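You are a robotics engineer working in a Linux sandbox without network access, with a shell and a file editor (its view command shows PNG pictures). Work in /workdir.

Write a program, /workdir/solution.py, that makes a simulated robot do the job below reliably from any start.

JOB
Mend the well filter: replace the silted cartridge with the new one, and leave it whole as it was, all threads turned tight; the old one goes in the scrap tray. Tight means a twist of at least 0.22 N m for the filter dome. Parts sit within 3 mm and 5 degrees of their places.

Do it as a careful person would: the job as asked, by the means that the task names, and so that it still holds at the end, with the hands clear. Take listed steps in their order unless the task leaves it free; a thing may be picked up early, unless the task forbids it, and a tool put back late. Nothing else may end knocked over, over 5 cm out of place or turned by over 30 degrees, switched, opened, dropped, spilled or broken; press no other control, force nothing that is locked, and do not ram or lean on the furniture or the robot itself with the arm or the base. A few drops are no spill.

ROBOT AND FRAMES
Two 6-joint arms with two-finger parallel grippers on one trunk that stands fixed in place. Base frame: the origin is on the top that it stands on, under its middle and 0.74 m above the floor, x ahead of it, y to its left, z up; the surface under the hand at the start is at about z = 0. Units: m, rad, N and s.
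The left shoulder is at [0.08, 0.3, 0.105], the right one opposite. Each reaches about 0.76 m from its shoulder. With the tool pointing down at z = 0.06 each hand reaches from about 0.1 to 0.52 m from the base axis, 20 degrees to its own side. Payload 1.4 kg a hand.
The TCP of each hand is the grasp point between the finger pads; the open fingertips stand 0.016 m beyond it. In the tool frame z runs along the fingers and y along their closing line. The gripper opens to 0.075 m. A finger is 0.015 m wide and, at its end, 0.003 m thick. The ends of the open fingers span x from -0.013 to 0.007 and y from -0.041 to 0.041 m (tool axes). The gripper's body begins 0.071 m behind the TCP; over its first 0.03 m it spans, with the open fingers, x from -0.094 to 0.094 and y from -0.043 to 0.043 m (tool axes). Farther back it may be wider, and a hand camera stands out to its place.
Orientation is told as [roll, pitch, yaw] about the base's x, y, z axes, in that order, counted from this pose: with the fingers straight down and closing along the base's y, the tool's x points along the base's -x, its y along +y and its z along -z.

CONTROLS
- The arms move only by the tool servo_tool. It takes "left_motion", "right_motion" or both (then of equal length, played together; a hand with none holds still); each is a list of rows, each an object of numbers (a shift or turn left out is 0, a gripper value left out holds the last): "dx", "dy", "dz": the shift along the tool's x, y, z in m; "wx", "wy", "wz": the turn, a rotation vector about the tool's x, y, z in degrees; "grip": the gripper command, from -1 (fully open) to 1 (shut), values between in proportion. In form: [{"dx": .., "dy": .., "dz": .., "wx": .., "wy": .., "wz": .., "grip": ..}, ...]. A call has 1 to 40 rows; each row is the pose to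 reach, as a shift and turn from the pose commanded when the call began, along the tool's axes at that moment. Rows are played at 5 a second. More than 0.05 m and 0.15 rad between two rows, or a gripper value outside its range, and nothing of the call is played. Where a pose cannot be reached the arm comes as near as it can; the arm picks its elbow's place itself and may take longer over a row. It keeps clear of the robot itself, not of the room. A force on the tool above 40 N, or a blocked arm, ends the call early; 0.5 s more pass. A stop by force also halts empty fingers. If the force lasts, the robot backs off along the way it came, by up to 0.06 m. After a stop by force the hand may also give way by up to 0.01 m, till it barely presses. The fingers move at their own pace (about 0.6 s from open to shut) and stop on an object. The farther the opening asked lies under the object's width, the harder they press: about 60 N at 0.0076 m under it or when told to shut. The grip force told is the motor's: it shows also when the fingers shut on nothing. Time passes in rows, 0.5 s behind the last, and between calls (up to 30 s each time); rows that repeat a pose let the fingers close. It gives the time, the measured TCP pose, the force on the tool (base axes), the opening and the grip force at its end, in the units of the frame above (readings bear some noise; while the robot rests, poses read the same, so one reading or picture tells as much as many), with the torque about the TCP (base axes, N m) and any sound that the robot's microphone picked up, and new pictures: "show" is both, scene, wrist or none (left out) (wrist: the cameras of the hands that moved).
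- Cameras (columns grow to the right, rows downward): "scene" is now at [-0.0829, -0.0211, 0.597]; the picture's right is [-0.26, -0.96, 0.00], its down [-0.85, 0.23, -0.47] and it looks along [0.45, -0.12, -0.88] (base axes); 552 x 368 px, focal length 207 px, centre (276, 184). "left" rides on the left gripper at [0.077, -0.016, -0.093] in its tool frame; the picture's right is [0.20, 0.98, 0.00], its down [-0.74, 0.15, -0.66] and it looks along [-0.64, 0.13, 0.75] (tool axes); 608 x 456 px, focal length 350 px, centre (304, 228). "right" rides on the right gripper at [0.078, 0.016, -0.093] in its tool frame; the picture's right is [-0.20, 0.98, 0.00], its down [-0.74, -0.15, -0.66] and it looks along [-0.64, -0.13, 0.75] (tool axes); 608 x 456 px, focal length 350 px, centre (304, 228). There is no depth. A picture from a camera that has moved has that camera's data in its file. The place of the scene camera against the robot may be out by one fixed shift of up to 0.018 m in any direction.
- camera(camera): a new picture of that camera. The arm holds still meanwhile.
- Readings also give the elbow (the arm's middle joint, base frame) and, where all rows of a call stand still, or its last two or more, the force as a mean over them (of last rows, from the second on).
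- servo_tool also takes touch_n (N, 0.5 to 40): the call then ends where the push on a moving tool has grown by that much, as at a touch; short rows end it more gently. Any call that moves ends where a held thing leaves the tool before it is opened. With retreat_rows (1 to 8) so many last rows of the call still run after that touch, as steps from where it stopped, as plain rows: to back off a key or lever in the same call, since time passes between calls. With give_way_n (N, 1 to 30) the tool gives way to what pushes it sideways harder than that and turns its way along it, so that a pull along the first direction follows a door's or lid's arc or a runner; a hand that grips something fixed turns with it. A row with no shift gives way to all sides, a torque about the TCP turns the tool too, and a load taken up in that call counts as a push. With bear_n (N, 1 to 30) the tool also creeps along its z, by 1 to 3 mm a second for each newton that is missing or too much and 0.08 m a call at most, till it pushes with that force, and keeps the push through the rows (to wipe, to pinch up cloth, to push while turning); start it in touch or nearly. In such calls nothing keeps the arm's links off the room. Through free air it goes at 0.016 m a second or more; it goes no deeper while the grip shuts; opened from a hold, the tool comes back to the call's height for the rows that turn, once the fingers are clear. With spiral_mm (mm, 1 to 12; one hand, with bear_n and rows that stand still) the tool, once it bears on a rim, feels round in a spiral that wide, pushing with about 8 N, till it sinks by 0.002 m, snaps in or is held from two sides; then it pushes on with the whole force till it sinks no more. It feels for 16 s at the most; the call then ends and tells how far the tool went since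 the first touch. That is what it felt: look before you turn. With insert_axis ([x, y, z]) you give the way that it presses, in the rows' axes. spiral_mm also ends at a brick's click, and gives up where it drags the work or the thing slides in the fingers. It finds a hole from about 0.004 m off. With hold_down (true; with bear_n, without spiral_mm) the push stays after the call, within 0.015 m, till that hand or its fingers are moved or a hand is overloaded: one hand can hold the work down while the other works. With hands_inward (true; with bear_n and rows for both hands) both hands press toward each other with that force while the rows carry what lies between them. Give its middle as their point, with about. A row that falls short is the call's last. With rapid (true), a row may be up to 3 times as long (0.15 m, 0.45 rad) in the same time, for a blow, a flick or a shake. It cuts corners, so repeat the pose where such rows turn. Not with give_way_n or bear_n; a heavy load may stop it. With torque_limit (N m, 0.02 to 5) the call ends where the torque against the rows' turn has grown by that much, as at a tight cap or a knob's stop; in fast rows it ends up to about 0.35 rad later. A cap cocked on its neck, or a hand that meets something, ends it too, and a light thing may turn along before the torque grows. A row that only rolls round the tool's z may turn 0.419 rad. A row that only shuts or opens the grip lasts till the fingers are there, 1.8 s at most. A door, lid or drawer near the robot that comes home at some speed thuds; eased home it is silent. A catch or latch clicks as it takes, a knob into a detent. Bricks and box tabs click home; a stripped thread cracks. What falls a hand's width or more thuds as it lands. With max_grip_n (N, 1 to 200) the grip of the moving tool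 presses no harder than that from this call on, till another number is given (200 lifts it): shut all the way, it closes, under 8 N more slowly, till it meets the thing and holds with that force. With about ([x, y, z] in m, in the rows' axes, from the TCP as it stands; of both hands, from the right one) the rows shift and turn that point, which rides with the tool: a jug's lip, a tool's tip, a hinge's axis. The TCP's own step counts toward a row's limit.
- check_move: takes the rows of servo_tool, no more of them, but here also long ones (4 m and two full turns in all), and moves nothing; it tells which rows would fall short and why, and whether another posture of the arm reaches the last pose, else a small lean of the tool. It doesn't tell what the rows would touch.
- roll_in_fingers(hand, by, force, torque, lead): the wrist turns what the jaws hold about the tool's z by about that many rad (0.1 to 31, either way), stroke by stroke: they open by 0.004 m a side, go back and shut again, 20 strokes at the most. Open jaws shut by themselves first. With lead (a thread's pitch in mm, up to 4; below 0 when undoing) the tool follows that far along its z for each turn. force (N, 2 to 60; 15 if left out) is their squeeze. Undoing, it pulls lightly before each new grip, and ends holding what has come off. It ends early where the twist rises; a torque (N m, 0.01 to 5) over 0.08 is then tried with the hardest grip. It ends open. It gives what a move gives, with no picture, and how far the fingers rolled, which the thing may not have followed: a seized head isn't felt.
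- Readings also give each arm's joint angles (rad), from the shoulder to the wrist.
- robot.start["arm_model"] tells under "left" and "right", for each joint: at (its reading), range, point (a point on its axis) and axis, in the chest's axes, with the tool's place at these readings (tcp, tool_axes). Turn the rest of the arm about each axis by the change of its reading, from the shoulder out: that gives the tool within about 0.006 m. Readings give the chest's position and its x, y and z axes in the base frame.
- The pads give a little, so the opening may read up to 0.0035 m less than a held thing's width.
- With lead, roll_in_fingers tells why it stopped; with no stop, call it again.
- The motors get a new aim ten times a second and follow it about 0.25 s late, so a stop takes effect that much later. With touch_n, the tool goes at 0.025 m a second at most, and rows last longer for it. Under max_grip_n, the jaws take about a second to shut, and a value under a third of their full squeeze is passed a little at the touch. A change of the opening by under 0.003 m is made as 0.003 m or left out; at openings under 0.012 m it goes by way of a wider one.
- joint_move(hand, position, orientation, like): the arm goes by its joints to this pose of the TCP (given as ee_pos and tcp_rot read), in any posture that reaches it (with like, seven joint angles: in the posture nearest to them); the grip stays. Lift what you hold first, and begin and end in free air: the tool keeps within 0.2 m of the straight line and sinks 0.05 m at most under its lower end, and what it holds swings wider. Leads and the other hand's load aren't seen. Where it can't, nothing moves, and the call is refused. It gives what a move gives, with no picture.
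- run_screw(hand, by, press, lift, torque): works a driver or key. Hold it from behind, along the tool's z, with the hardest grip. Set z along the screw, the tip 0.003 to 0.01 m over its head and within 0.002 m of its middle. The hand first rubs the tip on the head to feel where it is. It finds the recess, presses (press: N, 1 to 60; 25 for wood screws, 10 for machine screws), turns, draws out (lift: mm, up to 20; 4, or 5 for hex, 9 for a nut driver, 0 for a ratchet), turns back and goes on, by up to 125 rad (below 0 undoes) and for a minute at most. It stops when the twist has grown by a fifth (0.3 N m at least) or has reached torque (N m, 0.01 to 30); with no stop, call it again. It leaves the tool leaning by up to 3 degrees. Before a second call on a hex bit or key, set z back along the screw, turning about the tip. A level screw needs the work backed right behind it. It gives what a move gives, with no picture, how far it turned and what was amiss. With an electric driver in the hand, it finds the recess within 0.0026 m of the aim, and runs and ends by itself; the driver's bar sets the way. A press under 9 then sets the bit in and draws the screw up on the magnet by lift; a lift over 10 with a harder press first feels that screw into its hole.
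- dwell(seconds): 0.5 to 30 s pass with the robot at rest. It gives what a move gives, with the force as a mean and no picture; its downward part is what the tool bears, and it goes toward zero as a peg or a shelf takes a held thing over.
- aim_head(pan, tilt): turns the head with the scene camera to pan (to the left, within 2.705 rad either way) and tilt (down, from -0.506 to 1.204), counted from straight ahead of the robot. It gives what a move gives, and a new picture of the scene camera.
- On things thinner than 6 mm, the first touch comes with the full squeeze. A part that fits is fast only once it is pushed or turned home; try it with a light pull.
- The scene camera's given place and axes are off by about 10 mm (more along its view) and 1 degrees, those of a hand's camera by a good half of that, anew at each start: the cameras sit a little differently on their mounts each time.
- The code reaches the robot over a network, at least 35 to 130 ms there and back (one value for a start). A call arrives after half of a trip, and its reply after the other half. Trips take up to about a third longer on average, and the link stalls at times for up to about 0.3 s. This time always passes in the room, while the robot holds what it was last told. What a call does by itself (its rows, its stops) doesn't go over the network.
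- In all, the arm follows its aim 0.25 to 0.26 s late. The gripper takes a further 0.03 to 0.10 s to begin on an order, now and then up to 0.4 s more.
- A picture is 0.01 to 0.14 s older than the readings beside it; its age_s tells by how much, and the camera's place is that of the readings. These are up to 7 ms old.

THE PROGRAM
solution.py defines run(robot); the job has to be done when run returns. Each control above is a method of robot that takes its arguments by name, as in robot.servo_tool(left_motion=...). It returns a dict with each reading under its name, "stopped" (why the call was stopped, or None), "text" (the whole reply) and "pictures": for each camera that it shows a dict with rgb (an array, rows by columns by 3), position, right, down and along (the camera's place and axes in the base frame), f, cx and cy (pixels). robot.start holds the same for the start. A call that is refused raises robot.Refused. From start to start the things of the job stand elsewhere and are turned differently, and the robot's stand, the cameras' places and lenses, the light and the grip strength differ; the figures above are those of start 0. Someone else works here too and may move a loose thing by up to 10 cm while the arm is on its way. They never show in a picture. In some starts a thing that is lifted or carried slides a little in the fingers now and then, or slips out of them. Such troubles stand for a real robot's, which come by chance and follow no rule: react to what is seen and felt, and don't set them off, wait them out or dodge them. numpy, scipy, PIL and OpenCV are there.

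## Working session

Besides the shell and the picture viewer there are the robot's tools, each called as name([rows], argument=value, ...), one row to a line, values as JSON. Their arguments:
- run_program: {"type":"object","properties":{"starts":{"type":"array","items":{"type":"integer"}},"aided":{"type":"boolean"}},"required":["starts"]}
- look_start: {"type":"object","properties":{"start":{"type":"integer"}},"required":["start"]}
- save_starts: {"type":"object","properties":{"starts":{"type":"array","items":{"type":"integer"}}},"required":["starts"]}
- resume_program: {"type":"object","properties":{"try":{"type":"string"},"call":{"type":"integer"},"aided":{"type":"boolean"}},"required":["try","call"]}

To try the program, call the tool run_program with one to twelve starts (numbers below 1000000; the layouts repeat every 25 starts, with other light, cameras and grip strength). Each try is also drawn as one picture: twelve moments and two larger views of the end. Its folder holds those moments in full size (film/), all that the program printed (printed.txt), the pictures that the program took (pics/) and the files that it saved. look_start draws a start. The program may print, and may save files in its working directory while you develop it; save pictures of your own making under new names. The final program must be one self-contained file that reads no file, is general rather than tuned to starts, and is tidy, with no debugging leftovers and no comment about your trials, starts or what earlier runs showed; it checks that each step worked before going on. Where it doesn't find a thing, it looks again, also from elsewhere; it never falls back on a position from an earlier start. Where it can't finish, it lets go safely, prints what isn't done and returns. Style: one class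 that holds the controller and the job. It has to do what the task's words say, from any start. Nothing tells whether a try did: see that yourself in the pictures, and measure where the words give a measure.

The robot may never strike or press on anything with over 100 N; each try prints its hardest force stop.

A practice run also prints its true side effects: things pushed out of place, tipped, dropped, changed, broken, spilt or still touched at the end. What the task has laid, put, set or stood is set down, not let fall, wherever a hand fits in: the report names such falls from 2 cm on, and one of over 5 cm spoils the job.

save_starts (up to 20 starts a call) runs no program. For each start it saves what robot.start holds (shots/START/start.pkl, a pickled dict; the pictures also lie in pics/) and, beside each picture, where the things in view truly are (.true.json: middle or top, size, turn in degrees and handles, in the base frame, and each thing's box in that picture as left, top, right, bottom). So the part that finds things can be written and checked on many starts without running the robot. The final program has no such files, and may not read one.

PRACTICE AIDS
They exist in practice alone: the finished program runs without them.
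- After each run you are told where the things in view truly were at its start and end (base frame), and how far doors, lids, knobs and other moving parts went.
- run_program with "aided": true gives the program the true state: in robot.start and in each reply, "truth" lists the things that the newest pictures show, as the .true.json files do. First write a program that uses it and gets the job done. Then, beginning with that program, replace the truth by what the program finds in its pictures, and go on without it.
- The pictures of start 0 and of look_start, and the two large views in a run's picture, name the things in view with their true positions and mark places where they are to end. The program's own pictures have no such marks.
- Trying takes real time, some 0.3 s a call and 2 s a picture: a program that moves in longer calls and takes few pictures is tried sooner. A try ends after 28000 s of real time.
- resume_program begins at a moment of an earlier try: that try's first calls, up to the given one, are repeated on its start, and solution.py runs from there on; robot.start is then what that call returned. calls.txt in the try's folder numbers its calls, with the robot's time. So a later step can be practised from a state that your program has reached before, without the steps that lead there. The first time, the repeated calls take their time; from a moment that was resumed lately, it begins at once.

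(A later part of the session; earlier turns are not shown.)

```bash
cd /workdir && cat src/c_motion.py
```

```text
    # ------------------------------------------------------------ moving

    def call(self, control, **arguments):
        self.take_readings(getattr(self.robot, control)(**arguments))
        return self.reply

    def play(self, targets, grip=None, **options):
        """Takes the motors through joint targets and tells whether nothing stopped them.

        The aim keeps its lead over the motors and takes up the friction of each joint that reverses.
        """
        arm = self.arm
        aims, lead = [arm.aim], arm.aim - arm.q - FRICTION * arm.sense
        for before, q in zip([arm.q, *targets], targets):
            arm.sense = np.where(abs(q - before) > 0.08 * DEG, np.sign(q - before), arm.sense)
            aim = np.clip(q + lead + FRICTION * arm.sense, *(arm.limits + [[0.015], [-0.015]]))
            shift, turn = gap(self.chain(arm, aims[-1])[0], self.chain(arm, aim)[0])
            aims += list(np.linspace(aims[-1], aim, int(max(norm(shift) / 0.042, norm(turn) / 0.135)) + 2)[1:])
        for first in range(0, len(aims) - 1, 40):
            start, *places = (self.chain(arm, aim)[0] for aim in aims[first:first + 41])
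            steps = (gap(np.eye(4), np.linalg.inv(start) @ place) for place in places)
            rows = [dict(zip(ROW, np.r_[shift, turn / DEG].tolist()), **({"grip": grip} if grip else {}))
                    for shift, turn in steps]
            reply = self.call("servo_tool", **{arm.side + "_motion": rows}, **options)
            stopped = reply["stopped"] or "out of reach" in reply["text"]
            arm.aim = aims[first + len(rows)]
            if stopped or "bear_n" in options:
                arm.aim, arm.sense = arm.q, np.zeros(6)
            self.mind_load()
            if stopped:
                return False
        return True

    def load(self):
        """The thing that the fingers hold, or None."""
        return next((name for name, thing in self.things.items() if thing.on == "hand"), None)

    def holds(self, name):
        return abs(self.arm.width - WIDTHS[name]) < 4 * MM

    def mind_load(self):
        """Breaks off if the load has left the fingers, and records it where it will have landed."""
        name = self.load()
        if name and not self.holds(name):
            place = self.where(name)
            if norm((place[:3, 3] - self.pivot)[:2]) < 0.015:
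                self.set_on(name, self.seat(name), "filter")
            else:
                self.set_on(name, raised(place, -place[2, 3]))
            raise RuntimeError(f"the {name} slipped out of the fingers")

    def posture(self, arm, goal, q=None, lean=0.0, margin=0.04):
        """Joint angles within the limits for a pose, or None. To reach it, the hand may lean about its load's foot."""
        axis = np.cross(direction(self.bearing(arm, goal[:3, 3])), UP)
        foot, angle = self.where(self.load(), goal) if self.load() else goal, 0.0
        while angle <= lean:
            found = self.solve(arm, turned(goal, axis * angle, foot[:3, 3]), q)
            excess = 0.1 if found is None else max((found - arm.limits[1]).max(), (arm.limits[0] - found).max()) + margin
            if excess <= 0:
                return found
            angle += max(0.4 * excess, 0.3 * DEG)
        return None

    def postures(self, places, lean):
        """Joint angles for one pose after another, or None if any is out of reach."""
        found = [self.arm.q]
        for place in places:
            found.append(self.posture(self.arm, place, found[-1], lean))
            if found[-1] is None:
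                return None
        return found[1:]

    def follow(self, places, lean=12 * DEG, **options):
        targets = self.postures(places, lean)
        if targets is None:
            raise RuntimeError("a pose is out of the arm's reach")
        return self.play(targets, **options)

    def glide(self, goal, step=0.02, **options):
        return self.follow(between(self.tool(), goal, step), **options)

    def slide(self, goal, stage=0.015, **options):
        """Goes straight and slowly to a pose in stages, each of which makes up for what the last one missed."""
        return all(self.glide(place, 3 * MM, **options) for place in between(self.tool(), goal, stage))

    def bear(self, rows=3, **options):
        """Lets the hand creep straight down till something bears it; returns how far it sank."""
        before = self.tool()
        self.play([self.arm.q] * rows, bear_n=8, insert_axis=(-before[2, :3]).tolist(), **options)
        return before[2, 3] - self.tool()[2, 3]

    def sink(self, goal, stage):
        """Goes down to a pose; tells whether it got there. Friction can feign a touch, so each is tried."""
        for _ in range(8):
            if self.slide(goal, stage, touch_n=10):
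                return True
            if self.bear() < 4 * MM:
                break
        return False

    def settle(self, goal, point=(0, 0, 0), tolerance=0.8 * MM):
        """Goes to a pose and makes one point of the tool frame exact, by the big joints, which stick least."""
        arm = self.arm
        self.glide(goal, 4 * MM)
        for _ in range(4):
            here, there = (apply(place, np.array([point]))[0] for place in (self.tool(), goal))
            if not tolerance < norm(there - here) < 8 * MM:
                break
            _, points, axes = self.chain(arm, arm.q)
            step = np.linalg.solve(np.cross(axes[:3], here - points[:3]).T, there - here)
            self.play([arm.q + share * np.r_[step, 0, 0, 0] for share in (0.4, 0.8)])

    def squeeze(self, force):
        """Shuts the fingers with this force, or opens them wide for 0."""
        if force:
            self.play([self.arm.q] * 4, grip=1, max_grip_n=force)
        else:
            self.play([self.arm.q] * 2, grip=-1)

    # ------------------------------------------------------------ keeping clear

    @staticmethod
    def bearing(arm, point):
        return np.arctan2(*(point - arm.points[0])[1::-1])

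    def root(self, name):
        """What a thing rests on in the end: the "hand", or the lowest thing of its stack."""
        while name != "hand" and self.things[name].on:
            name = self.things[name].on
        return name

    def clearance(self, arm, q, ignore=()):
        """The least gap between an arm at these joint angles, with what it holds, and all else."""
        centres, radii = (values[1:] for values in self.spheres(arm, q))
        own = len(centres) - len(HAND) - 2 * len(FINGER)
        for name in self.stack("hand"):
            corners = apply(self.where(name, self.tool(arm, q)), SHAPES[name].corners)
            centres, radii = np.vstack([centres, corners]), np.r_[radii, np.zeros(len(corners))]
        gaps = [(centres[:, 2] - radii).min() + 15 * MM]
        for name in self.things:
            if self.root(name) not in ("hand", *ignore):
                local = apply(np.linalg.inv(self.where(name)), centres)
                gaps.append((distance(SHAPES[name], local) - radii).min() - DOUBT.get(name, 0))
        for other in self.arms:
            first = own if other is arm else 0
            balls, sizes = (values[:2] for values in self.spheres(arm, q)) if first else self.spheres(other, other.rest)
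            balls = np.vstack([balls, apply(self.stand(other), other.points[:1]), POLE[:, :3]])
            sizes = np.r_[sizes, 0.05, POLE[:, 3]]
            gaps.append((norm(centres[first:, None] - balls) - radii[first:, None] - sizes).min() - 8 * MM)
        return min(gaps)

    def route(self, goal, height, dip):
        """Poses up, round the arm's stand at a height, and down; dip draws the middle toward the stand."""
        ends, foot = (self.tool(), goal), self.arm.points[0] * [1, 1, 0]
        tops = [raised(end, height - end[2, 3]) for end in ends]
        bearings = [self.bearing(self.arm, end[:3, 3]) for end in ends]
        first, last = (np.linalg.inv(upright(foot, bearing)) @ top for bearing, top in zip(bearings, tops))
        sweep, radius = wrap(bearings[1] - bearings[0]), max(first[0, 3], last[0, 3])
        count = int(max(abs(sweep) * max(radius / 0.025, 9), dip / 0.008, len(between(first, last, 0.025)))) + 1
        across = []
        for share in np.linspace(0, 1, count + 1)[1:]:
            place = blend(first, last, share)
            place[0, 3] = max(place[0, 3] - dip * np.sin(np.pi * share), min(place[0, 3], 0.15))
            across.append(upright(foot, bearings[0] + sweep * share) @ place)
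        return between(ends[0], tops[0], 0.02), across, between(tops[1], goal, 0.02)

    def travel(self, goal):
        """Goes to a pose by the lowest way that is clear; tells whether there is one."""
        floor, best = max(self.tool()[2, 3], goal[2, 3]), (5 * MM, None)
        for rise, dip in grid([0, 0.02, 0.04, 0.07, 0.1, 0.14], [0, 0.06, 0.13]):
            up, across, down = self.route(goal, floor + rise, dip)
            targets = self.postures(up + across + down, 25 * DEG)
            if targets is not None:
                room = min(self.clearance(self.arm, q) for q in targets[len(up) - 1:len(up + across)])
                best = max(best, (room - 0.05 * rise, targets), key=lambda entry: entry[0])
                if room > 18 * MM:
                    break
        if best[1] is None:
            return False
        return self.play(best[1] + best[1][-1:])

    def go(self, goal):
        if not (self.travel(goal) or self.travel(goal)):
            raise RuntimeError("there is no clear way for the arm")

    @staticmethod
    def hovering(arm, heading=0.0, radius=0.29, height=0.21, tilt=17 * DEG):
        """A pose well above the bench; as it stands, the arm's place of rest."""
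        return hand_pose(arm.points[0] * [1, 1, 0] + radius * direction(heading) + height * UP, heading, tilt)

    def nearest_arm(self):
        return min(self.arms, key=lambda arm: norm(arm.points[0] - self.pivot))

    def use(self, arm):
        """Makes an arm the working one, calibrated, and lets the other rest."""
        if arm is not self.arm:
            self.go(self.hovering(self.arm))
            self.arm.rest, self.arm = self.arm.q, arm
        if not arm.calibrated:
            self.calibrate()

    def approach(self, arm, name, place, tilt, headings=None):
        """The merit and the heading of the best way to hold a thing that stands at a place."""
        point = apply(place, SHAPES[name].grip[None])[0]
        bearing, rise = self.bearing(arm, point), self.headroom(name, place) - 5 * MM
        ignore = [self.root(name)] if self.root(name) != "filter" else []
        ignore += [other for other in ("filter", "tray") if self.stands_in(other, place)]
        best = -np.inf, None
        for heading in bearing + SWINGS if headings is None else headings:
            cost = (6 * abs(wrap(heading - bearing)) + 12 * abs(tilt - 10 * DEG) + 40 * max(tilt - 25 * DEG, 0)) * MM
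            if 20 * MM - cost < best[0]:
                continue
            low = self.posture(arm, hand_pose(point, heading, tilt), arm.zero, margin=0.09)
            high = None if low is None else self.posture(arm, hand_pose(point + rise * UP, heading, tilt), low, 0, 0.06)
            if high is not None:
                room = min(20 * MM, *(self.clearance(arm, q, ignore) for q in (low, high)))
                if room > 2 * MM and room - cost > best[0]:
                    best = room - cost, heading
        return best

    def stands_in(self, name, place):
        local = apply(np.linalg.inv(self.where(name)), place[None, :3, 3])
        return distance(SHAPES[name], local)[0] < 1 * MM

    def headroom(self, name, place):
        """How far a thing has to rise from a place to be free of what is round it."""
        top = CLEAR_HEIGHT[name] if self.stands_in("filter", place) else 0.035 if self.stands_in("tray", place) else 0.012
        return top + 12 * MM - place[2, 3]

    def grips(self, name, target):
        """The ways to take a thing from where it is to a target: merit, arm, the hand's tilt and its heading."""
        place, options = self.where(name), []
        for arm in self.arms:
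            bearing = self.bearing(arm, place[:3, 3])
            ribs = [bearing + wrap(yaw_of(place) - bearing, np.pi)] if name == "dome" else None
            for tilt in TILTS:
                merit, heading = self.approach(arm, name, place, tilt, ribs)
                if heading is not None:
                    merit += self.approach(arm, name, target, tilt)[0] - 10 * MM * (arm is not self.arm)
                    options.append((merit, arm, tilt, heading))
        return [option for option in options if option[0] > -np.inf]

    def plan(self, name, target):
        options = self.grips(name, target)
        if not options:
            raise RuntimeError(f"no hand can take the {name} where it has to go")
        return max(options, key=lambda option: option[0])[1:]
```

```bash
cd /workdir && cat src/d_job.py
```

```text
    # ------------------------------------------------------------ finding things

    def look(self):
        side = self.arm.side
        return self.develop(self.robot.camera(camera=side)["pictures"][side], self.arm)

    def overlook(self, pan=0.0):
        reply = self.call("aim_head", pan=float(self.gaze[0] + pan), tilt=float(self.gaze[1]))
        self.overviews.append(self.develop(reply["pictures"]["scene"]))
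        return self.overviews[-1]

    def lookouts(self):
        """Pictures of the bench from one place after another."""
        yield self.overlook()
        if "filter" in self.things:
            toward = self.bearing(self.arm, self.pivot)
            for heading in (0, toward + 40 * DEG, toward - 40 * DEG, toward):
                if self.travel(self.hovering(self.arm, heading, 0.22)):
                    yield self.look()
                    yield self.overlook()
        for pan in (-0.6, 0.6):
            yield self.overlook(pan)

    def pick_out(self, shot, name, centre=(0.3, 0, 0), extent=0.8):
        """Searches a picture for a thing that stands on the bench, and records it if it is clearly there."""
        yaws = [yaw_of(self.where(name))] if name == "dome" else None
        place, score = self.search(shot, name, centre, extent, yaws)
        if score > CLEARLY[name]:
            self.note(name, place)
        return score > CLEARLY[name]

    def find(self, *names):
        for shot in self.lookouts():
            names = [name for name in names if not self.pick_out(shot, name)]
            if not names:
                return
        raise RuntimeError(f"the {names[0]} is nowhere to be seen")

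    def find_leaflet(self):
        """Records the leaflet, which faces the robot and stands in the arms' way, from the clearest picture."""
        finds = [self.search(self.overlook(pan), "leaflet", (0.3, 0, 0), 0.8) for pan in (-0.6, 0.6, 0)]
        for place, score in sorted(finds, key=lambda found: found[1]):
            if score > CLEARLY["leaflet"] and np.linalg.inv(place)[1, 3] < -0.16:
                self.note("leaflet", place)

    def find_filter(self):
        for shot in self.lookouts():
            dome, top = self.search(shot, "dome", (0.3, 0, SEATS["dome"]), 0.7)
            place, score = self.search(shot, "filter", dome[:3, 3] * [1, 1, 0], 0.02)
            if min(top, score) > CLEARLY["filter"]:
                self.pivot = place[:3, 3]
                self.note("filter", place)
                return self.note("dome", pose(SEATS["dome"] * UP), "filter")
        raise RuntimeError("the filter is nowhere to be seen")

    def calibrate(self):
        """Learns the working arm's errors from pictures of the filter and of its own fingers."""
        arm, good = self.arm, 0
        for swing, tilt, back, height in VIEWS:
            heading = self.bearing(arm, self.pivot) + swing * DEG
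            if not self.travel(hand_pose(self.pivot + height * UP - back * direction(heading), heading, tilt * DEG)):
                continue
            shot = self.look()
            if not good:
                self.fit(shot, {"finger": FIXED}, ["finger"])
                place, score = self.search(shot, "filter", self.pivot, 0.08, [yaw_of(self.where("filter"))])
                if score < 0.15:
                    continue
                arm.errors[9:12] -= place[:3, 3] - self.pivot
            good += self.fit(shot, {"filter": FIXED, **{name: SEATED for name in self.stack("filter")}}, ["filter"])
        if good < 3:
            raise RuntimeError("the hand's camera doesn't make out the filter")
        arm.calibrated = True

    def measure(self, shot, name, spread):
        """Fits a thing, what rests on it and the filter; tells whether it is seen, a screen with its bung."""
        spreads = {name: spread, **{other: SEATED for other in self.stack(name)}, "filter": FIXED}
        return self.fit(shot, spreads, [name, "bung"] if name == "screen" else [name])

    def spot(self, name):
        """Measures with the hand's camera where a thing stands; tells whether it is there."""
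        shot, thing = self.look(), self.things[name]
        if thing.on is None and not self.pick_out(shot, name, thing.place[:3, 3] * [1, 1, 0], 0.15):
            return False
        if not self.measure(shot, name, LOOSE if thing.on is None else SEATED):
            self.things[name] = thing
            return False
        if name == "dome":
            self.things[name].place = self.things[name].place @ pose(turn=self.rib_turn(shot) * UP)
            self.measure(shot, name, TURNING)
        return True

    def examine(self, name):
        """Like spot, but looks again from either side before it gives a thing up."""
        views = [turned(raised(self.tool(), 0.01), swing * UP, self.where(name)[:3, 3]) for swing in (0.5, -0.5)]
        return self.spot(name) or any(self.travel(view) and self.spot(name) for view in views)

    # ------------------------------------------------------------ where things go

    def seat(self, name):
        return raised(self.where("filter"), THREAD_START if name == "dome" else SEATS[name])

    def parking(self, name):
        """A bare place near the filter for a part that has come off."""
        shot, spare = self.overlook(), "new cartridge"
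        if name != spare and self.things[spare].on is None:
            self.pick_out(shot, spare, self.where(spare)[:3, 3], 0.15)
        spots = apply(self.where("filter"), grid(span(0.36, 0.02), span(0.14, 0.02), [0]))
        room = np.min([distance(SHAPES[other], apply(np.linalg.inv(self.where(other)), spots + 0.01 * UP))
                       - (0.03 if other != "filter" else 0) for other in self.things
                       if self.things[other].on is None and other != name], 0)
        radii = norm((spots - self.arm.points[0])[:, :2])
        merits = room.clip(max=0.085) - 0.12 * norm(spots - self.pivot) - 0.2 * abs(radii - 0.27)
        usable = (room > 0.045) & (radii > 0.2) & (radii < 0.46) & (norm(spots) > 0.13)
        for ease in (8 * MM, 0):
            for spot in spots[usable][np.argsort(-merits[usable])]:
                if self.bare(spot) and self.approach(self.arm, name, upright(spot), 20 * DEG)[0] > ease:
                    return upright(spot)
        raise RuntimeError(f"there is no room to set the {name} down")

    def tray_floor(self):
        """The place on the tray's floor, well inside its walls, that is easiest to reach."""
        spots = apply(self.where("tray"), grid(span(0.045, 0.005), span(0.02, 0.005), [4 * MM]))
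        radii = np.min([norm(spots - arm.points[0]) for arm in self.arms], 0)
        costs = abs(radii - radii.clip(0.21, 0.42)) + 0.3 * norm(spots - spots.mean(0))
        return upright(spots[costs.argmin()])

    def scrap_place(self):
        """Measures the tray; returns where the old cartridge is to stand, or None if it has fallen in already."""
        for _ in range(3):
            self.use(self.plan("old cartridge", self.tray_floor())[0])
            centre = self.where("tray")[:3, 3]
            radius = np.clip(norm((centre - self.arm.points[0])[:2]) - 0.1, 0.18, 0.4)
            self.go(self.hovering(self.arm, self.bearing(self.arm, centre), radius, 0.14, 8 * DEG))
            if self.examine("tray"):
                fallen_in = self.root("old cartridge") != "filter" and self.not_red(self.look()) > 0.1
                return None if fallen_in else self.tray_floor()
            self.find("tray")
        raise RuntimeError("the tray can't be made out")

    # ------------------------------------------------------------ taking and setting down

    def standoff(self, name, place, heading, tilt):
        """A pose of the hand above and behind a thing's place, from which its camera sees that place."""
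        point = apply(place, SHAPES[name].grip[None])[0] - 0.03 * direction(heading)
        return hand_pose(point + (0.045 if name == "dome" else 0.06) * UP, heading, tilt)

    def grasp(self, name, goal):
        """Lowers the open hand round a thing and shuts it; tells whether the thing is held."""
        if self.sink(goal, 0.02) or norm(gap(self.tool(), goal)[0]) < 5 * MM:
            self.settle(goal, tolerance=1.2 * MM)
            self.squeeze(SQUEEZE[name])
            if self.holds(name):
                place = self.where(name)
                place = place @ pose(turn=(yaw_of(self.tool()) - yaw_of(place)) * UP)
                self.note(name, np.linalg.inv(self.tool()) @ place, "hand")
                return True
            self.squeeze(0)
        return False

    def take(self, name, target):
        """Grasps a thing in a way that suits its target, and lifts it clear."""
        for _ in range(6):
            arm, tilt, heading = self.plan(name, target)
            self.use(arm)
            before = self.where(name)
            self.go(self.standoff(name, before, heading, tilt))
            if not self.examine(name):
                self.find(name)
                continue
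            place = self.where(name)
            turn = wrap(yaw_of(place) - heading, np.pi) if name == "dome" else 0
            if norm(gap(before, place)[0]) > 0.02 or abs(turn) > 15 * DEG:
                continue
            goal = hand_pose(apply(place, SHAPES[name].grip[None])[0], heading + turn, tilt)
            self.glide(raised(goal, 0.04))
            if self.grasp(name, goal):
                self.slide(raised(self.tool(), self.headroom(name, place)), 0.012)
                return
            self.glide(raised(goal, 0.045))
        raise RuntimeError(f"the {name} couldn't be grasped")

    def setting(self, name, target, heading):
        """The pose of the hand in which the held thing stands upright on a target."""
        return upright(target[:3, 3], heading) @ np.linalg.inv(self.things[name].place)

    def height(self, name, target):
        return self.where(name)[2, 3] - target[2, 3]

    def bring(self, name, target):
        """Carries the held thing to just above a target; returns the hand's heading and picture there."""
        self.find_in_hand(self.look(), name)
        held = self.things[name]
        self.note(name, target)
        heading = self.approach(self.arm, name, target, -np.arcsin(held.place[0, 2]))[1]
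        self.things[name] = held
        if heading is None:
            raise RuntimeError(f"the {name} can't be brought to its place")
        self.go(raised(self.setting(name, target, heading), self.headroom(name, target)))
        shot = self.look()
        self.find_in_hand(shot, name)
        return heading, shot

    def lower(self, name, target, heading):
        """Lowers the held thing toward a target till something bears it."""
        goal = self.setting(name, target, heading)
        self.settle(raised(goal, self.headroom(name, target) - 5 * MM), self.things[name].place[:3, 3])
        if self.sink(goal, 0.012):
            self.bear(5)

    def let_go(self, name, target, on=None):
        """Opens the hand, draws it back and sees that the thing stands on its target."""
        self.set_on(name, upright(target[:3, 3], yaw_of(self.where(name))), on)
        self.squeeze(0)
        self.slide(raised(self.tool(), 0.04), 0.02)
        self.glide(pose(0.02 * UP - 0.03 * direction(yaw_of(self.tool()))) @ self.tool(), lean=25 * DEG)
        if not self.examine(name) or (on == "filter" and norm(gap(self.where(name), target)[0]) > 3.5 * MM):
            raise RuntimeError(f"the {name} isn't where it was set down")

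    def park(self, name, target):
        """Sets the held thing down on the bench or in the tray."""
        heading, shot = self.bring(name, target)
        on = "tray" if self.stands_in("tray", target) else None
        if on:
            self.fit(shot, {"tray": LOOSE}, [])
            if self.not_red(shot) > 0.08:
                raise RuntimeError("the tray isn't where it was")
        self.lower(name, target, heading)
        if self.height(name, target) > 0.02:
            self.slide(raised(self.tool(), 0.02))
            raise RuntimeError(f"something lies where the {name} was to stand")
        self.let_go(name, target, on)

    def insert(self, name, target):
        """Sets the held part into its seat; where it catches on a rim, it feels round for the way in."""
        heading = self.bring(name, target)[0]
        for _ in range(3):
            self.lower(name, target, heading)
            if self.height(name, target) > 2.5 * MM:
                self.bear(spiral_mm=7)
            if self.height(name, target) < 2.5 * MM:
                return self.let_go(name, target, "filter")
            self.slide(raised(self.tool(), self.headroom(name, target) - self.height(name, target)), 0.012)
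            self.find_in_hand(self.look(), name)
        raise RuntimeError(f"the {name} doesn't go into its seat")

    def move(self, name, put, destination):
        """Takes a thing to its destination, by way of the bench if one grip won't do; a mishap begins it anew."""
        for tries_left in range(4, -1, -1):
            try:
                target = destination()
                if target is None:
                    return
                if not self.grips(name, target):
                    halfway = self.parking(name)
                    self.take(name, halfway)
                    self.park(name, halfway)
                self.take(name, target)
                return put(name, target)
            except RuntimeError as trouble:
                if not tries_left:
                    raise
                print(f"Trying again, because {trouble}.")
            self.free_hand()

    def free_hand(self):
        """Sets down what the hand still holds, and draws it back."""
        name = self.load()
        if name:
            self.park(name, self.parking(name))
        else:
            self.squeeze(0)
            self.glide(raised(self.tool(), 0.03), lean=25 * DEG)

    # ------------------------------------------------------------ the thread

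    def rib_pose(self, heading, rise=0.0):
        return hand_pose(self.pivot + (self.where("dome")[2, 3] + SHAPES["dome"].grip[2] + rise) * UP, heading, 0)

    def stroke_start(self, yaw, sense):
        """Of the hand's two headings for a rib at this yaw, the one within the wrist's half turn."""
        middle = self.bearing(self.arm, self.pivot) - sense * 15 * DEG
        return middle + wrap(yaw - middle, np.pi)

    def roll_to(self, heading, rise):
        """Turns the hand about the filter's axis, a little above the rib's place."""
        bearing = self.bearing(self.arm, self.pivot)
        now = bearing + wrap(yaw_of(self.tool()) - bearing)
        headings = np.linspace(now, heading, int(abs(heading - now) / 0.12) + 2)
        self.follow([self.rib_pose(each, rise) for each in headings])

    def grip_rib(self, sense):
        """Grips the dome's rib at the start of a stroke; returns the hand's heading."""
        for _ in range(3):
            heading = self.stroke_start(yaw_of(self.where("dome")), sense)
            self.roll_to(heading, 10 * MM)
            if self.spot("dome"):
                heading += wrap(yaw_of(self.where("dome")) - heading, np.pi)
                self.settle(self.rib_pose(heading), tolerance=1.2 * MM)
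                self.squeeze(SQUEEZE["dome"])
                if self.holds("dome"):
                    return heading
                self.leave_rib()
        raise RuntimeError("the dome's rib couldn't be gripped")

    def leave_rib(self):
        self.squeeze(0)
        self.glide(raised(self.tool(), 10 * MM))

    def twist(self, heading, angle, step=0.12, pull=0.0, **options):
        """Turns the gripped dome along its thread; returns how far it went."""
        shares = np.linspace(0, angle, int(abs(angle) / step) + 2)[1:]
        self.follow([self.rib_pose(heading + share, share * LEAD + pull) for share in shares], **options)
        angle = angle / 2 + wrap(yaw_of(self.tool()) - heading - angle / 2)
        height = np.clip(self.where("dome")[2, 3] + angle * LEAD, SEATS["dome"], THREAD_START)
        self.set_on("dome", upright(self.pivot + height * UP, heading + angle), "filter")
        return angle

    def comes_off(self):
        """Tries the gripped dome with a light pull."""
        start = self.tool()
        self.glide(raised(start, 6 * MM), 2 * MM)
        rise = self.tool()[2, 3] - start[2, 3]
        self.glide(start, 2 * MM)
        return rise > 3.5 * MM

    def start_thread(self):
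        """Presses the gripped dome onto its thread pointing as it did, so that whole turns bring it home so."""
        heading = self.stroke_start(self.dome_yaw, -1)
        self.slide(raised(self.tool(), 5 * MM), 3 * MM)
        self.roll_to(heading, 5 * MM)
        self.settle(self.rib_pose(heading, 2 * MM))
        self.bear()
        return heading

    # ------------------------------------------------------------ the job

    def survey_the_bench(self):
        for self.arm in self.arms:
            self.glide(self.hovering(self.arm), lean=25 * DEG)
            self.arm.rest = self.arm.q
        self.find_leaflet()
        self.find_filter()
        self.arm = self.nearest_arm()
        self.calibrate()
        self.find("tray", "new cartridge")

    def unscrew_the_dome(self):
        bearing, undone = self.bearing(self.arm, self.pivot), 0.0
        self.go(self.rib_pose(bearing, 0.03))
        self.spot("dome")
        self.dome_yaw = yaw_of(self.where("dome"))
        for _ in range(20):
            heading = self.grip_rib(1)
            nearly = undone + bearing - heading > THREAD_ANGLE + 0.3
            angle = max(bearing - heading, 0.1) if nearly else bearing + np.pi / 2 - heading
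            undone += self.twist(heading, angle, pull=1.5 * MM, **({"torque_limit": 0.6} if undone > np.pi else {}))
            free = (nearly or self.reply["stopped"]) and self.comes_off()
            self.leave_rib()
            if free:
                return
        raise RuntimeError("the dome doesn't come off its thread")

    def set_the_dome_aside(self):
        self.move("dome", self.park, lambda: self.parking("dome"))

    def set_the_screen_aside(self):
        self.set_on("screen", self.seat("screen"), "filter")
        self.note("bung", pose(SEATS["bung"] * UP), "screen")
        self.move("screen", self.park, lambda: self.parking("screen"))

    def scrap_the_old_cartridge(self):
        self.set_on("old cartridge", self.seat("old cartridge"), "filter")
        self.move("old cartridge", self.park, self.scrap_place)

    def fit_the_new_cartridge(self):
        self.move("new cartridge", self.insert, lambda: self.seat("new cartridge"))

    def refit_the_screen(self):
        self.move("screen", self.insert, lambda: self.seat("screen"))

    def refit_the_dome(self):
        self.move("dome", self.insert, lambda: self.seat("dome"))

    def tighten_the_dome(self):
        self.use(self.nearest_arm())
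        bearing, done, tight = self.bearing(self.arm, self.pivot), 0.0, False
        self.go(self.rib_pose(bearing, 0.02))
        for _ in range(20):
            heading = self.grip_rib(-1)
            if not done:
                heading = self.start_thread()
            angle = self.twist(heading, bearing - np.pi / 2 - heading, pull=-1.5 * MM, torque_limit=0.25)
            if self.reply["stopped"]:
                while not tight and heading + angle > bearing - 105 * DEG:
                    angle += self.twist(heading + angle, -3 * DEG, 1 * DEG)
                    tight = self.reply[self.arm.side + "_moment"][2] > TIGHT
            done -= angle
            self.leave_rib()
            if tight:
                break
        if not tight or done < THREAD_ANGLE - np.pi or not self.examine("dome"):
            raise RuntimeError("the dome doesn't come home tight")

    def work(self):
        steps = [self.survey_the_bench, self.unscrew_the_dome, self.set_the_dome_aside, self.set_the_screen_aside,
                 self.scrap_the_old_cartridge, self.fit_the_new_cartridge, self.refit_the_screen,
                 self.refit_the_dome, self.tighten_the_dome]
        try:
            while steps:
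                steps[0]()
                steps.pop(0)
        except (RuntimeError, self.robot.Refused) as trouble:
            print(f"Stopped, because {trouble}. Not done:", ", ".join(s.__name__.replace("_", " ") for s in steps))
        self.withdraw()

    def withdraw(self):
        """Ends with the hand empty and clear; a load with no place to go is set down where it is."""
        with suppress(RuntimeError, self.robot.Refused):
            self.free_hand()
        with suppress(RuntimeError, self.robot.Refused):
            name = self.load()
            if name:
                while self.bear(15) > 0.02:
                    pass
                self.set_on(name, self.where(name))
                self.free_hand()
            rests = [self.hovering(self.arm, heading * DEG) for heading in (0, 40, -40)]
            any(self.travel(rest) for rest in rests if norm((rest[:3, 3] - self.pivot)[:2]) > 0.1)


def run(robot):
    FilterService(robot).work()
```

```bash
cd /workdir && cat mk.sh lg.sh work/ed.py && cat work/debug.py && cat work/t30.py && ls; ls runs 2>/dev/null | tail -5
```

```text
#!/bin/bash
cd /workdir
if [ "$1" = final ]; then cat src/*.py > solution.py; else cat src/*.py work/debug.py > solution.py; [ -n "$1" ] && echo "RESUME=('$1','$2')" >> solution.py; fi
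python -m pyflakes solution.py 2>/dev/null | grep -v "imported but\|redefinition\|RESUME\|never used" ; python -c "import ast;ast.parse(open('solution.py').read())"
#!/bin/bash
# lg.sh run from-step [n]: compact log
sed -n "/===== $2/,\$p" /workdir/runs/$1/log.txt | sed 's/  */ /g; s/\[ /[/g; s/ \]/]/g; s/ touch_n=/ T/; s/ max_grip_n=/ G/; s/ tilt / tl /g; s/stopped in row/STOP/; s/(.* hand): the force on the tool//' | cut -c1-${4:-170} | head -${3:-60}
def sub(f,a,b,n=1):
    s=open(f).read(); assert s.count(a)>=1,(f,a); assert n!=1 or s.count(a)==1,(f,a,s.count(a)); open(f,'w').write(s.replace(a,b))
A,B,V,C,D='src/a_head.py','src/b_arm.py','src/b_vision.py','src/c_motion.py','src/d_job.py'
def cut(f,a,b,new):
    s=open(f).read(); i=s.index(a); j=s.index(b,i); open(f,'w').write(s[:i]+new+s[j:])


# ======================================================== development hooks
import pickle, time, traceback, os
np.set_printoptions(suppress=True, linewidth=200, precision=1)
_TN={'dome':('filter dome',.0485),'screen':('wire screen',.0305),'bung':('sealing bung',.017),'old cartridge':('silted cartridge',.035),'new cartridge':('new cartridge',.035),'tray':('scrap tray',.0175)}
_D=Record(n=0,truth={},T0=None,log=open('log.txt','w'),t0=time.time(),k=0,moves=[],looks={})
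def _say(*a): print(_D.n,*a,file=_D.log,flush=True)
def _true(v,name):
    t=_D.truth.get(_TN.get(name,('',))[0])
    if not t or _D.T0 is None or 'filter' not in v.things: return None
    W=v.where('filter')@np.linalg.inv(_D.T0)
    return apply(W,np.array([t['centre']]))[0],t.get('tilt'),t['yaw']*DEG+yaw_of(W)
def _err(v,name):
    t=_true(v,name)
    if t is None or name not in v.things: return ''
    P=v.where(name); c=apply(P,np.array([[0,0,_TN[name][1]]]))[0]
    return f"err{(c-t[0])*1e3} tilt {np.degrees(np.arccos(min(1,P[2,2]))):.1f}/{t[1]}"+(f" dyaw {wrap(yaw_of(P)-t[2],np.pi)/DEG:.0f} true {wrap(t[2]-yaw_of(v.where('filter')))/DEG:.0f}" if name in('dome','tray') else '')
def _wrap(name,fn):
    old=getattr(FilterService,name); f=lambda self,*a,**k:fn(old,self,*a,**k); f.__name__=name; setattr(FilterService,name,f)
def _call(old,v,control,**k):
    _D.n+=1; q0,aim0=v.arm.q,v.arm.aim; r=old(v,control,**k)
    for t in r.get('truth',[]):
        if 'centre' in t:
            o=_D.truth.get(t['name']); _D.truth[t['name']]=t
    if control=='servo_tool':
        _D.moves.append((v.arm.side,_D.n,q0,aim0,v.arm.q,k)); h=v.arm.side; T=v.tool(); held=v.stack('hand')
        extra=[l for l in r['text'].split('\n') if not l.startswith(('clock','left_','right_','chest','head pan','left joints','right joints','stops so'))]
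        tr=''.join(f" <{n[:4]} {_err(v,n)}>" for n in held if _true(v,n) and n!='bung' and _TN[n][0] in [t['name'] for t in r.get('truth',[])])
        _say(f"  t={r['clock']:.0f} {h[0]} n={len(k[h+'_motion'])}",*[f"{a}={b}" for a,b in k.items() if not a.endswith(('motion','axis'))],(T[:3,3]-v.pivot)*1e3,f"yaw {yaw_of(T)/DEG:.0f} tilt {np.degrees(np.arccos(min(1,-T[2,2]))):.1f}",'F',np.round(r[h+'_ft_force']).astype(int),'Mz',r[h+'_moment'][2],'w',r[h+'_grip_width'],tr,*[e[:110] for e in extra if e.strip()])
    return r
_wrap('call',_call)
def _look(old,v):
    _D.n+=1; _D.looks[_D.n]=pickle.dumps(dict(arms=v.arms,side=v.arm.side,things=v.things,pivot=v.pivot,truth={n:_true(v,n) for n in _TN})); return old(v)
_wrap('look',_look)
def _fit(old,v,shot,spreads,*a,**k):
    before={n:v.where(n) for n in spreads if n in v.things}; T=v.tool()
    ok=old(v,shot,spreads,*a,**k); name=next(iter(spreads))
    _say('  fit',ok,{n[:6]:round(float(c),2) for n,c in getattr(v,'clarity',{}).items()},'tool',gap(T,v.tool())[0]*1e3,'moved',(gap(before[name],v.where(name))[0]*1e3 if name in before else ''),_err(v,name))
    im=(255*(shot.rgb/255.)**0.8).astype(np.uint8); view=np.linalg.inv(v.camera(shot))
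    B=[(n,view@v.where(n)) for n in v.things]+[('finger',view@v.tool(shot.arm)@f) for f in v.fingers(shot.arm)]
    for n,p in B:
        seen,px,_=[x[0] for x in v.project(shot,SHAPES[n],p[None])]
        for u in px[v.in_sight(shot,seen,px,B)]: cv2.circle(im,u.round().astype(int),1 if n==name else 0,(0,255,0) if ok else (255,0,255),-1)
    cv2.imwrite(f'fit{_D.n:04d}.jpg',im[...,::-1]); return ok
_wrap('fit',_fit)
def _search(old,v,shot,name,*a,**k):
    P,s=old(v,shot,name,*a,**k); _say('  search',name,'hand' if shot.arm else 'scene',round(float(s),2),(P[:3,3]-v.pivot)*1e3,round(yaw_of(P)/DEG)); return P,s
_wrap('search',_search)
def _fmt(x):
    if isinstance(x,np.ndarray) and x.shape==(4,4): return f"@{x[:3,3]*1e3}"
    if isinstance(x,Record): return getattr(x,'side','shot')
    if isinstance(x,(float,np.floating)): return f"{x:.3f}"
    if isinstance(x,(list,tuple)): return '('+' '.join(map(_fmt,x))+')'
    return str(x)
def _trace(name,show_in=True):
    def fn(old,v,*a,**k):
        if show_in: _say(name.upper(),*map(_fmt,a),f"[{time.time()-_D.t0:.0f}s]")
        r=old(v,*a,**k)
        if r is not None and r is not True: _say(name,'->',_fmt(r))
        return r
    if hasattr(FilterService,name): _wrap(name,fn)
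for _n in 'calibrate find take park scrap insert bring lower grasp let_go free_hand stand_up start_thread scrap_place'.split(): _trace(_n)
for _n in 'plan parking travel twist bear not_red comes_off'.split(): _trace(_n,False)
def _fih(old,v,shot,name):
    b=v.things[name].place; e0=_err(v,name); s=old(v,shot,name); a=v.things[name].place; g=pose(SHAPES[name].grip)
    _say('  inhand',name,round(float(s),2),'slid',gap(b@g,a@g)[0]*1e3,f"{gap(b,a)[1][1]/DEG:.1f}",'was',e0,'now',_err(v,name)); return s
_wrap('find_in_hand',_fih)
def _step(name):
    def fn(old,v,*a,**k):
        d={k:x for k,x in vars(v).items() if k!='robot' and k not in _STEPS}; d['reply']={k:x for k,x in d['reply'].items() if k!='pictures'}
        pickle.dump((d,_D.n,_D.T0,_D.truth),open(f'state_{name}.pkl','wb')); _say('=====',name); return old(v,*a,**k)
    _wrap(name,fn)
_STEPS='survey_the_bench unscrew_the_dome set_the_dome_aside set_the_screen_aside scrap_the_old_cartridge fit_the_new_cartridge refit_the_screen refit_the_dome tighten_the_dome'.split()
for _n in _STEPS: _step(_n)
def run(robot):
    try:
        if 'RESUME' in globals():
            d,_D.n,_D.T0,_D.truth=pickle.load(open(f'/workdir/runs/{RESUME[0]}/state_{RESUME[1]}.pkl','rb'))
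            v=FilterService.__new__(FilterService); vars(v).update(d); v.robot=robot
            for n in _STEPS[:_STEPS.index(RESUME[1])]: setattr(v,n,lambda:None)
        else:
            v=FilterService(robot)
            for t in robot.start.get('truth',[]):
                if 'centre' in t: _D.truth[t['name']]=t
            if 'filter dome' in _D.truth: t=_D.truth['filter dome']; _D.T0=upright([*t['centre'][:2],0],_D.truth.get('wire screen',t)['yaw']*DEG)
        v.work()
    except Exception:
        _say(traceback.format_exc()); print(traceback.format_exc()[-700:])
    pickle.dump(_D.looks,open('looks.pkl','wb')); pickle.dump(_D.moves,open('moves.pkl','wb'))
    print('calls',_D.n,'real',round(time.time()-_D.t0))
exec(open('work/dev.py').read())
from PIL import Image
def load_looks(run):
    L=pickle.load(open(f'runs/{run}/looks.pkl','rb'))
    fs=[f for f in sorted(glob.glob(f'runs/{run}/pics/*.png')) if not f.endswith('scene.png') and '/000_' not in f]
    assert len(fs)==len(L),(len(fs),len(L))
    return {n:(L[n],f) for n,f in zip(sorted(L),fs)}
def revive(entry):
    blob,f=entry; d=pickle.loads(blob); v=FilterService.__new__(FilterService)
    v.arms,v.things,v.pivot=d['arms'],d['things'],d['pivot']; v.arm=[a for a in v.arms if a.side==d['side']][0]
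    pic=json.load(open(f[:-4]+'.json')); pic['rgb']=np.array(Image.open(f).convert('RGB'))
    return v,v.develop(pic,v.arm),d['truth'],pic
def state(run,step):
    d,*_=pickle.load(open(f'runs/{run}/state_{step}.pkl','rb')); v=FilterService.__new__(FilterService); vars(v).update(d); return v
lg.sh
mk.sh
pics
runs
shots
solution.py
src
start0
work
031_start114
031_start115
031_start116
031_start121
031_start122
```

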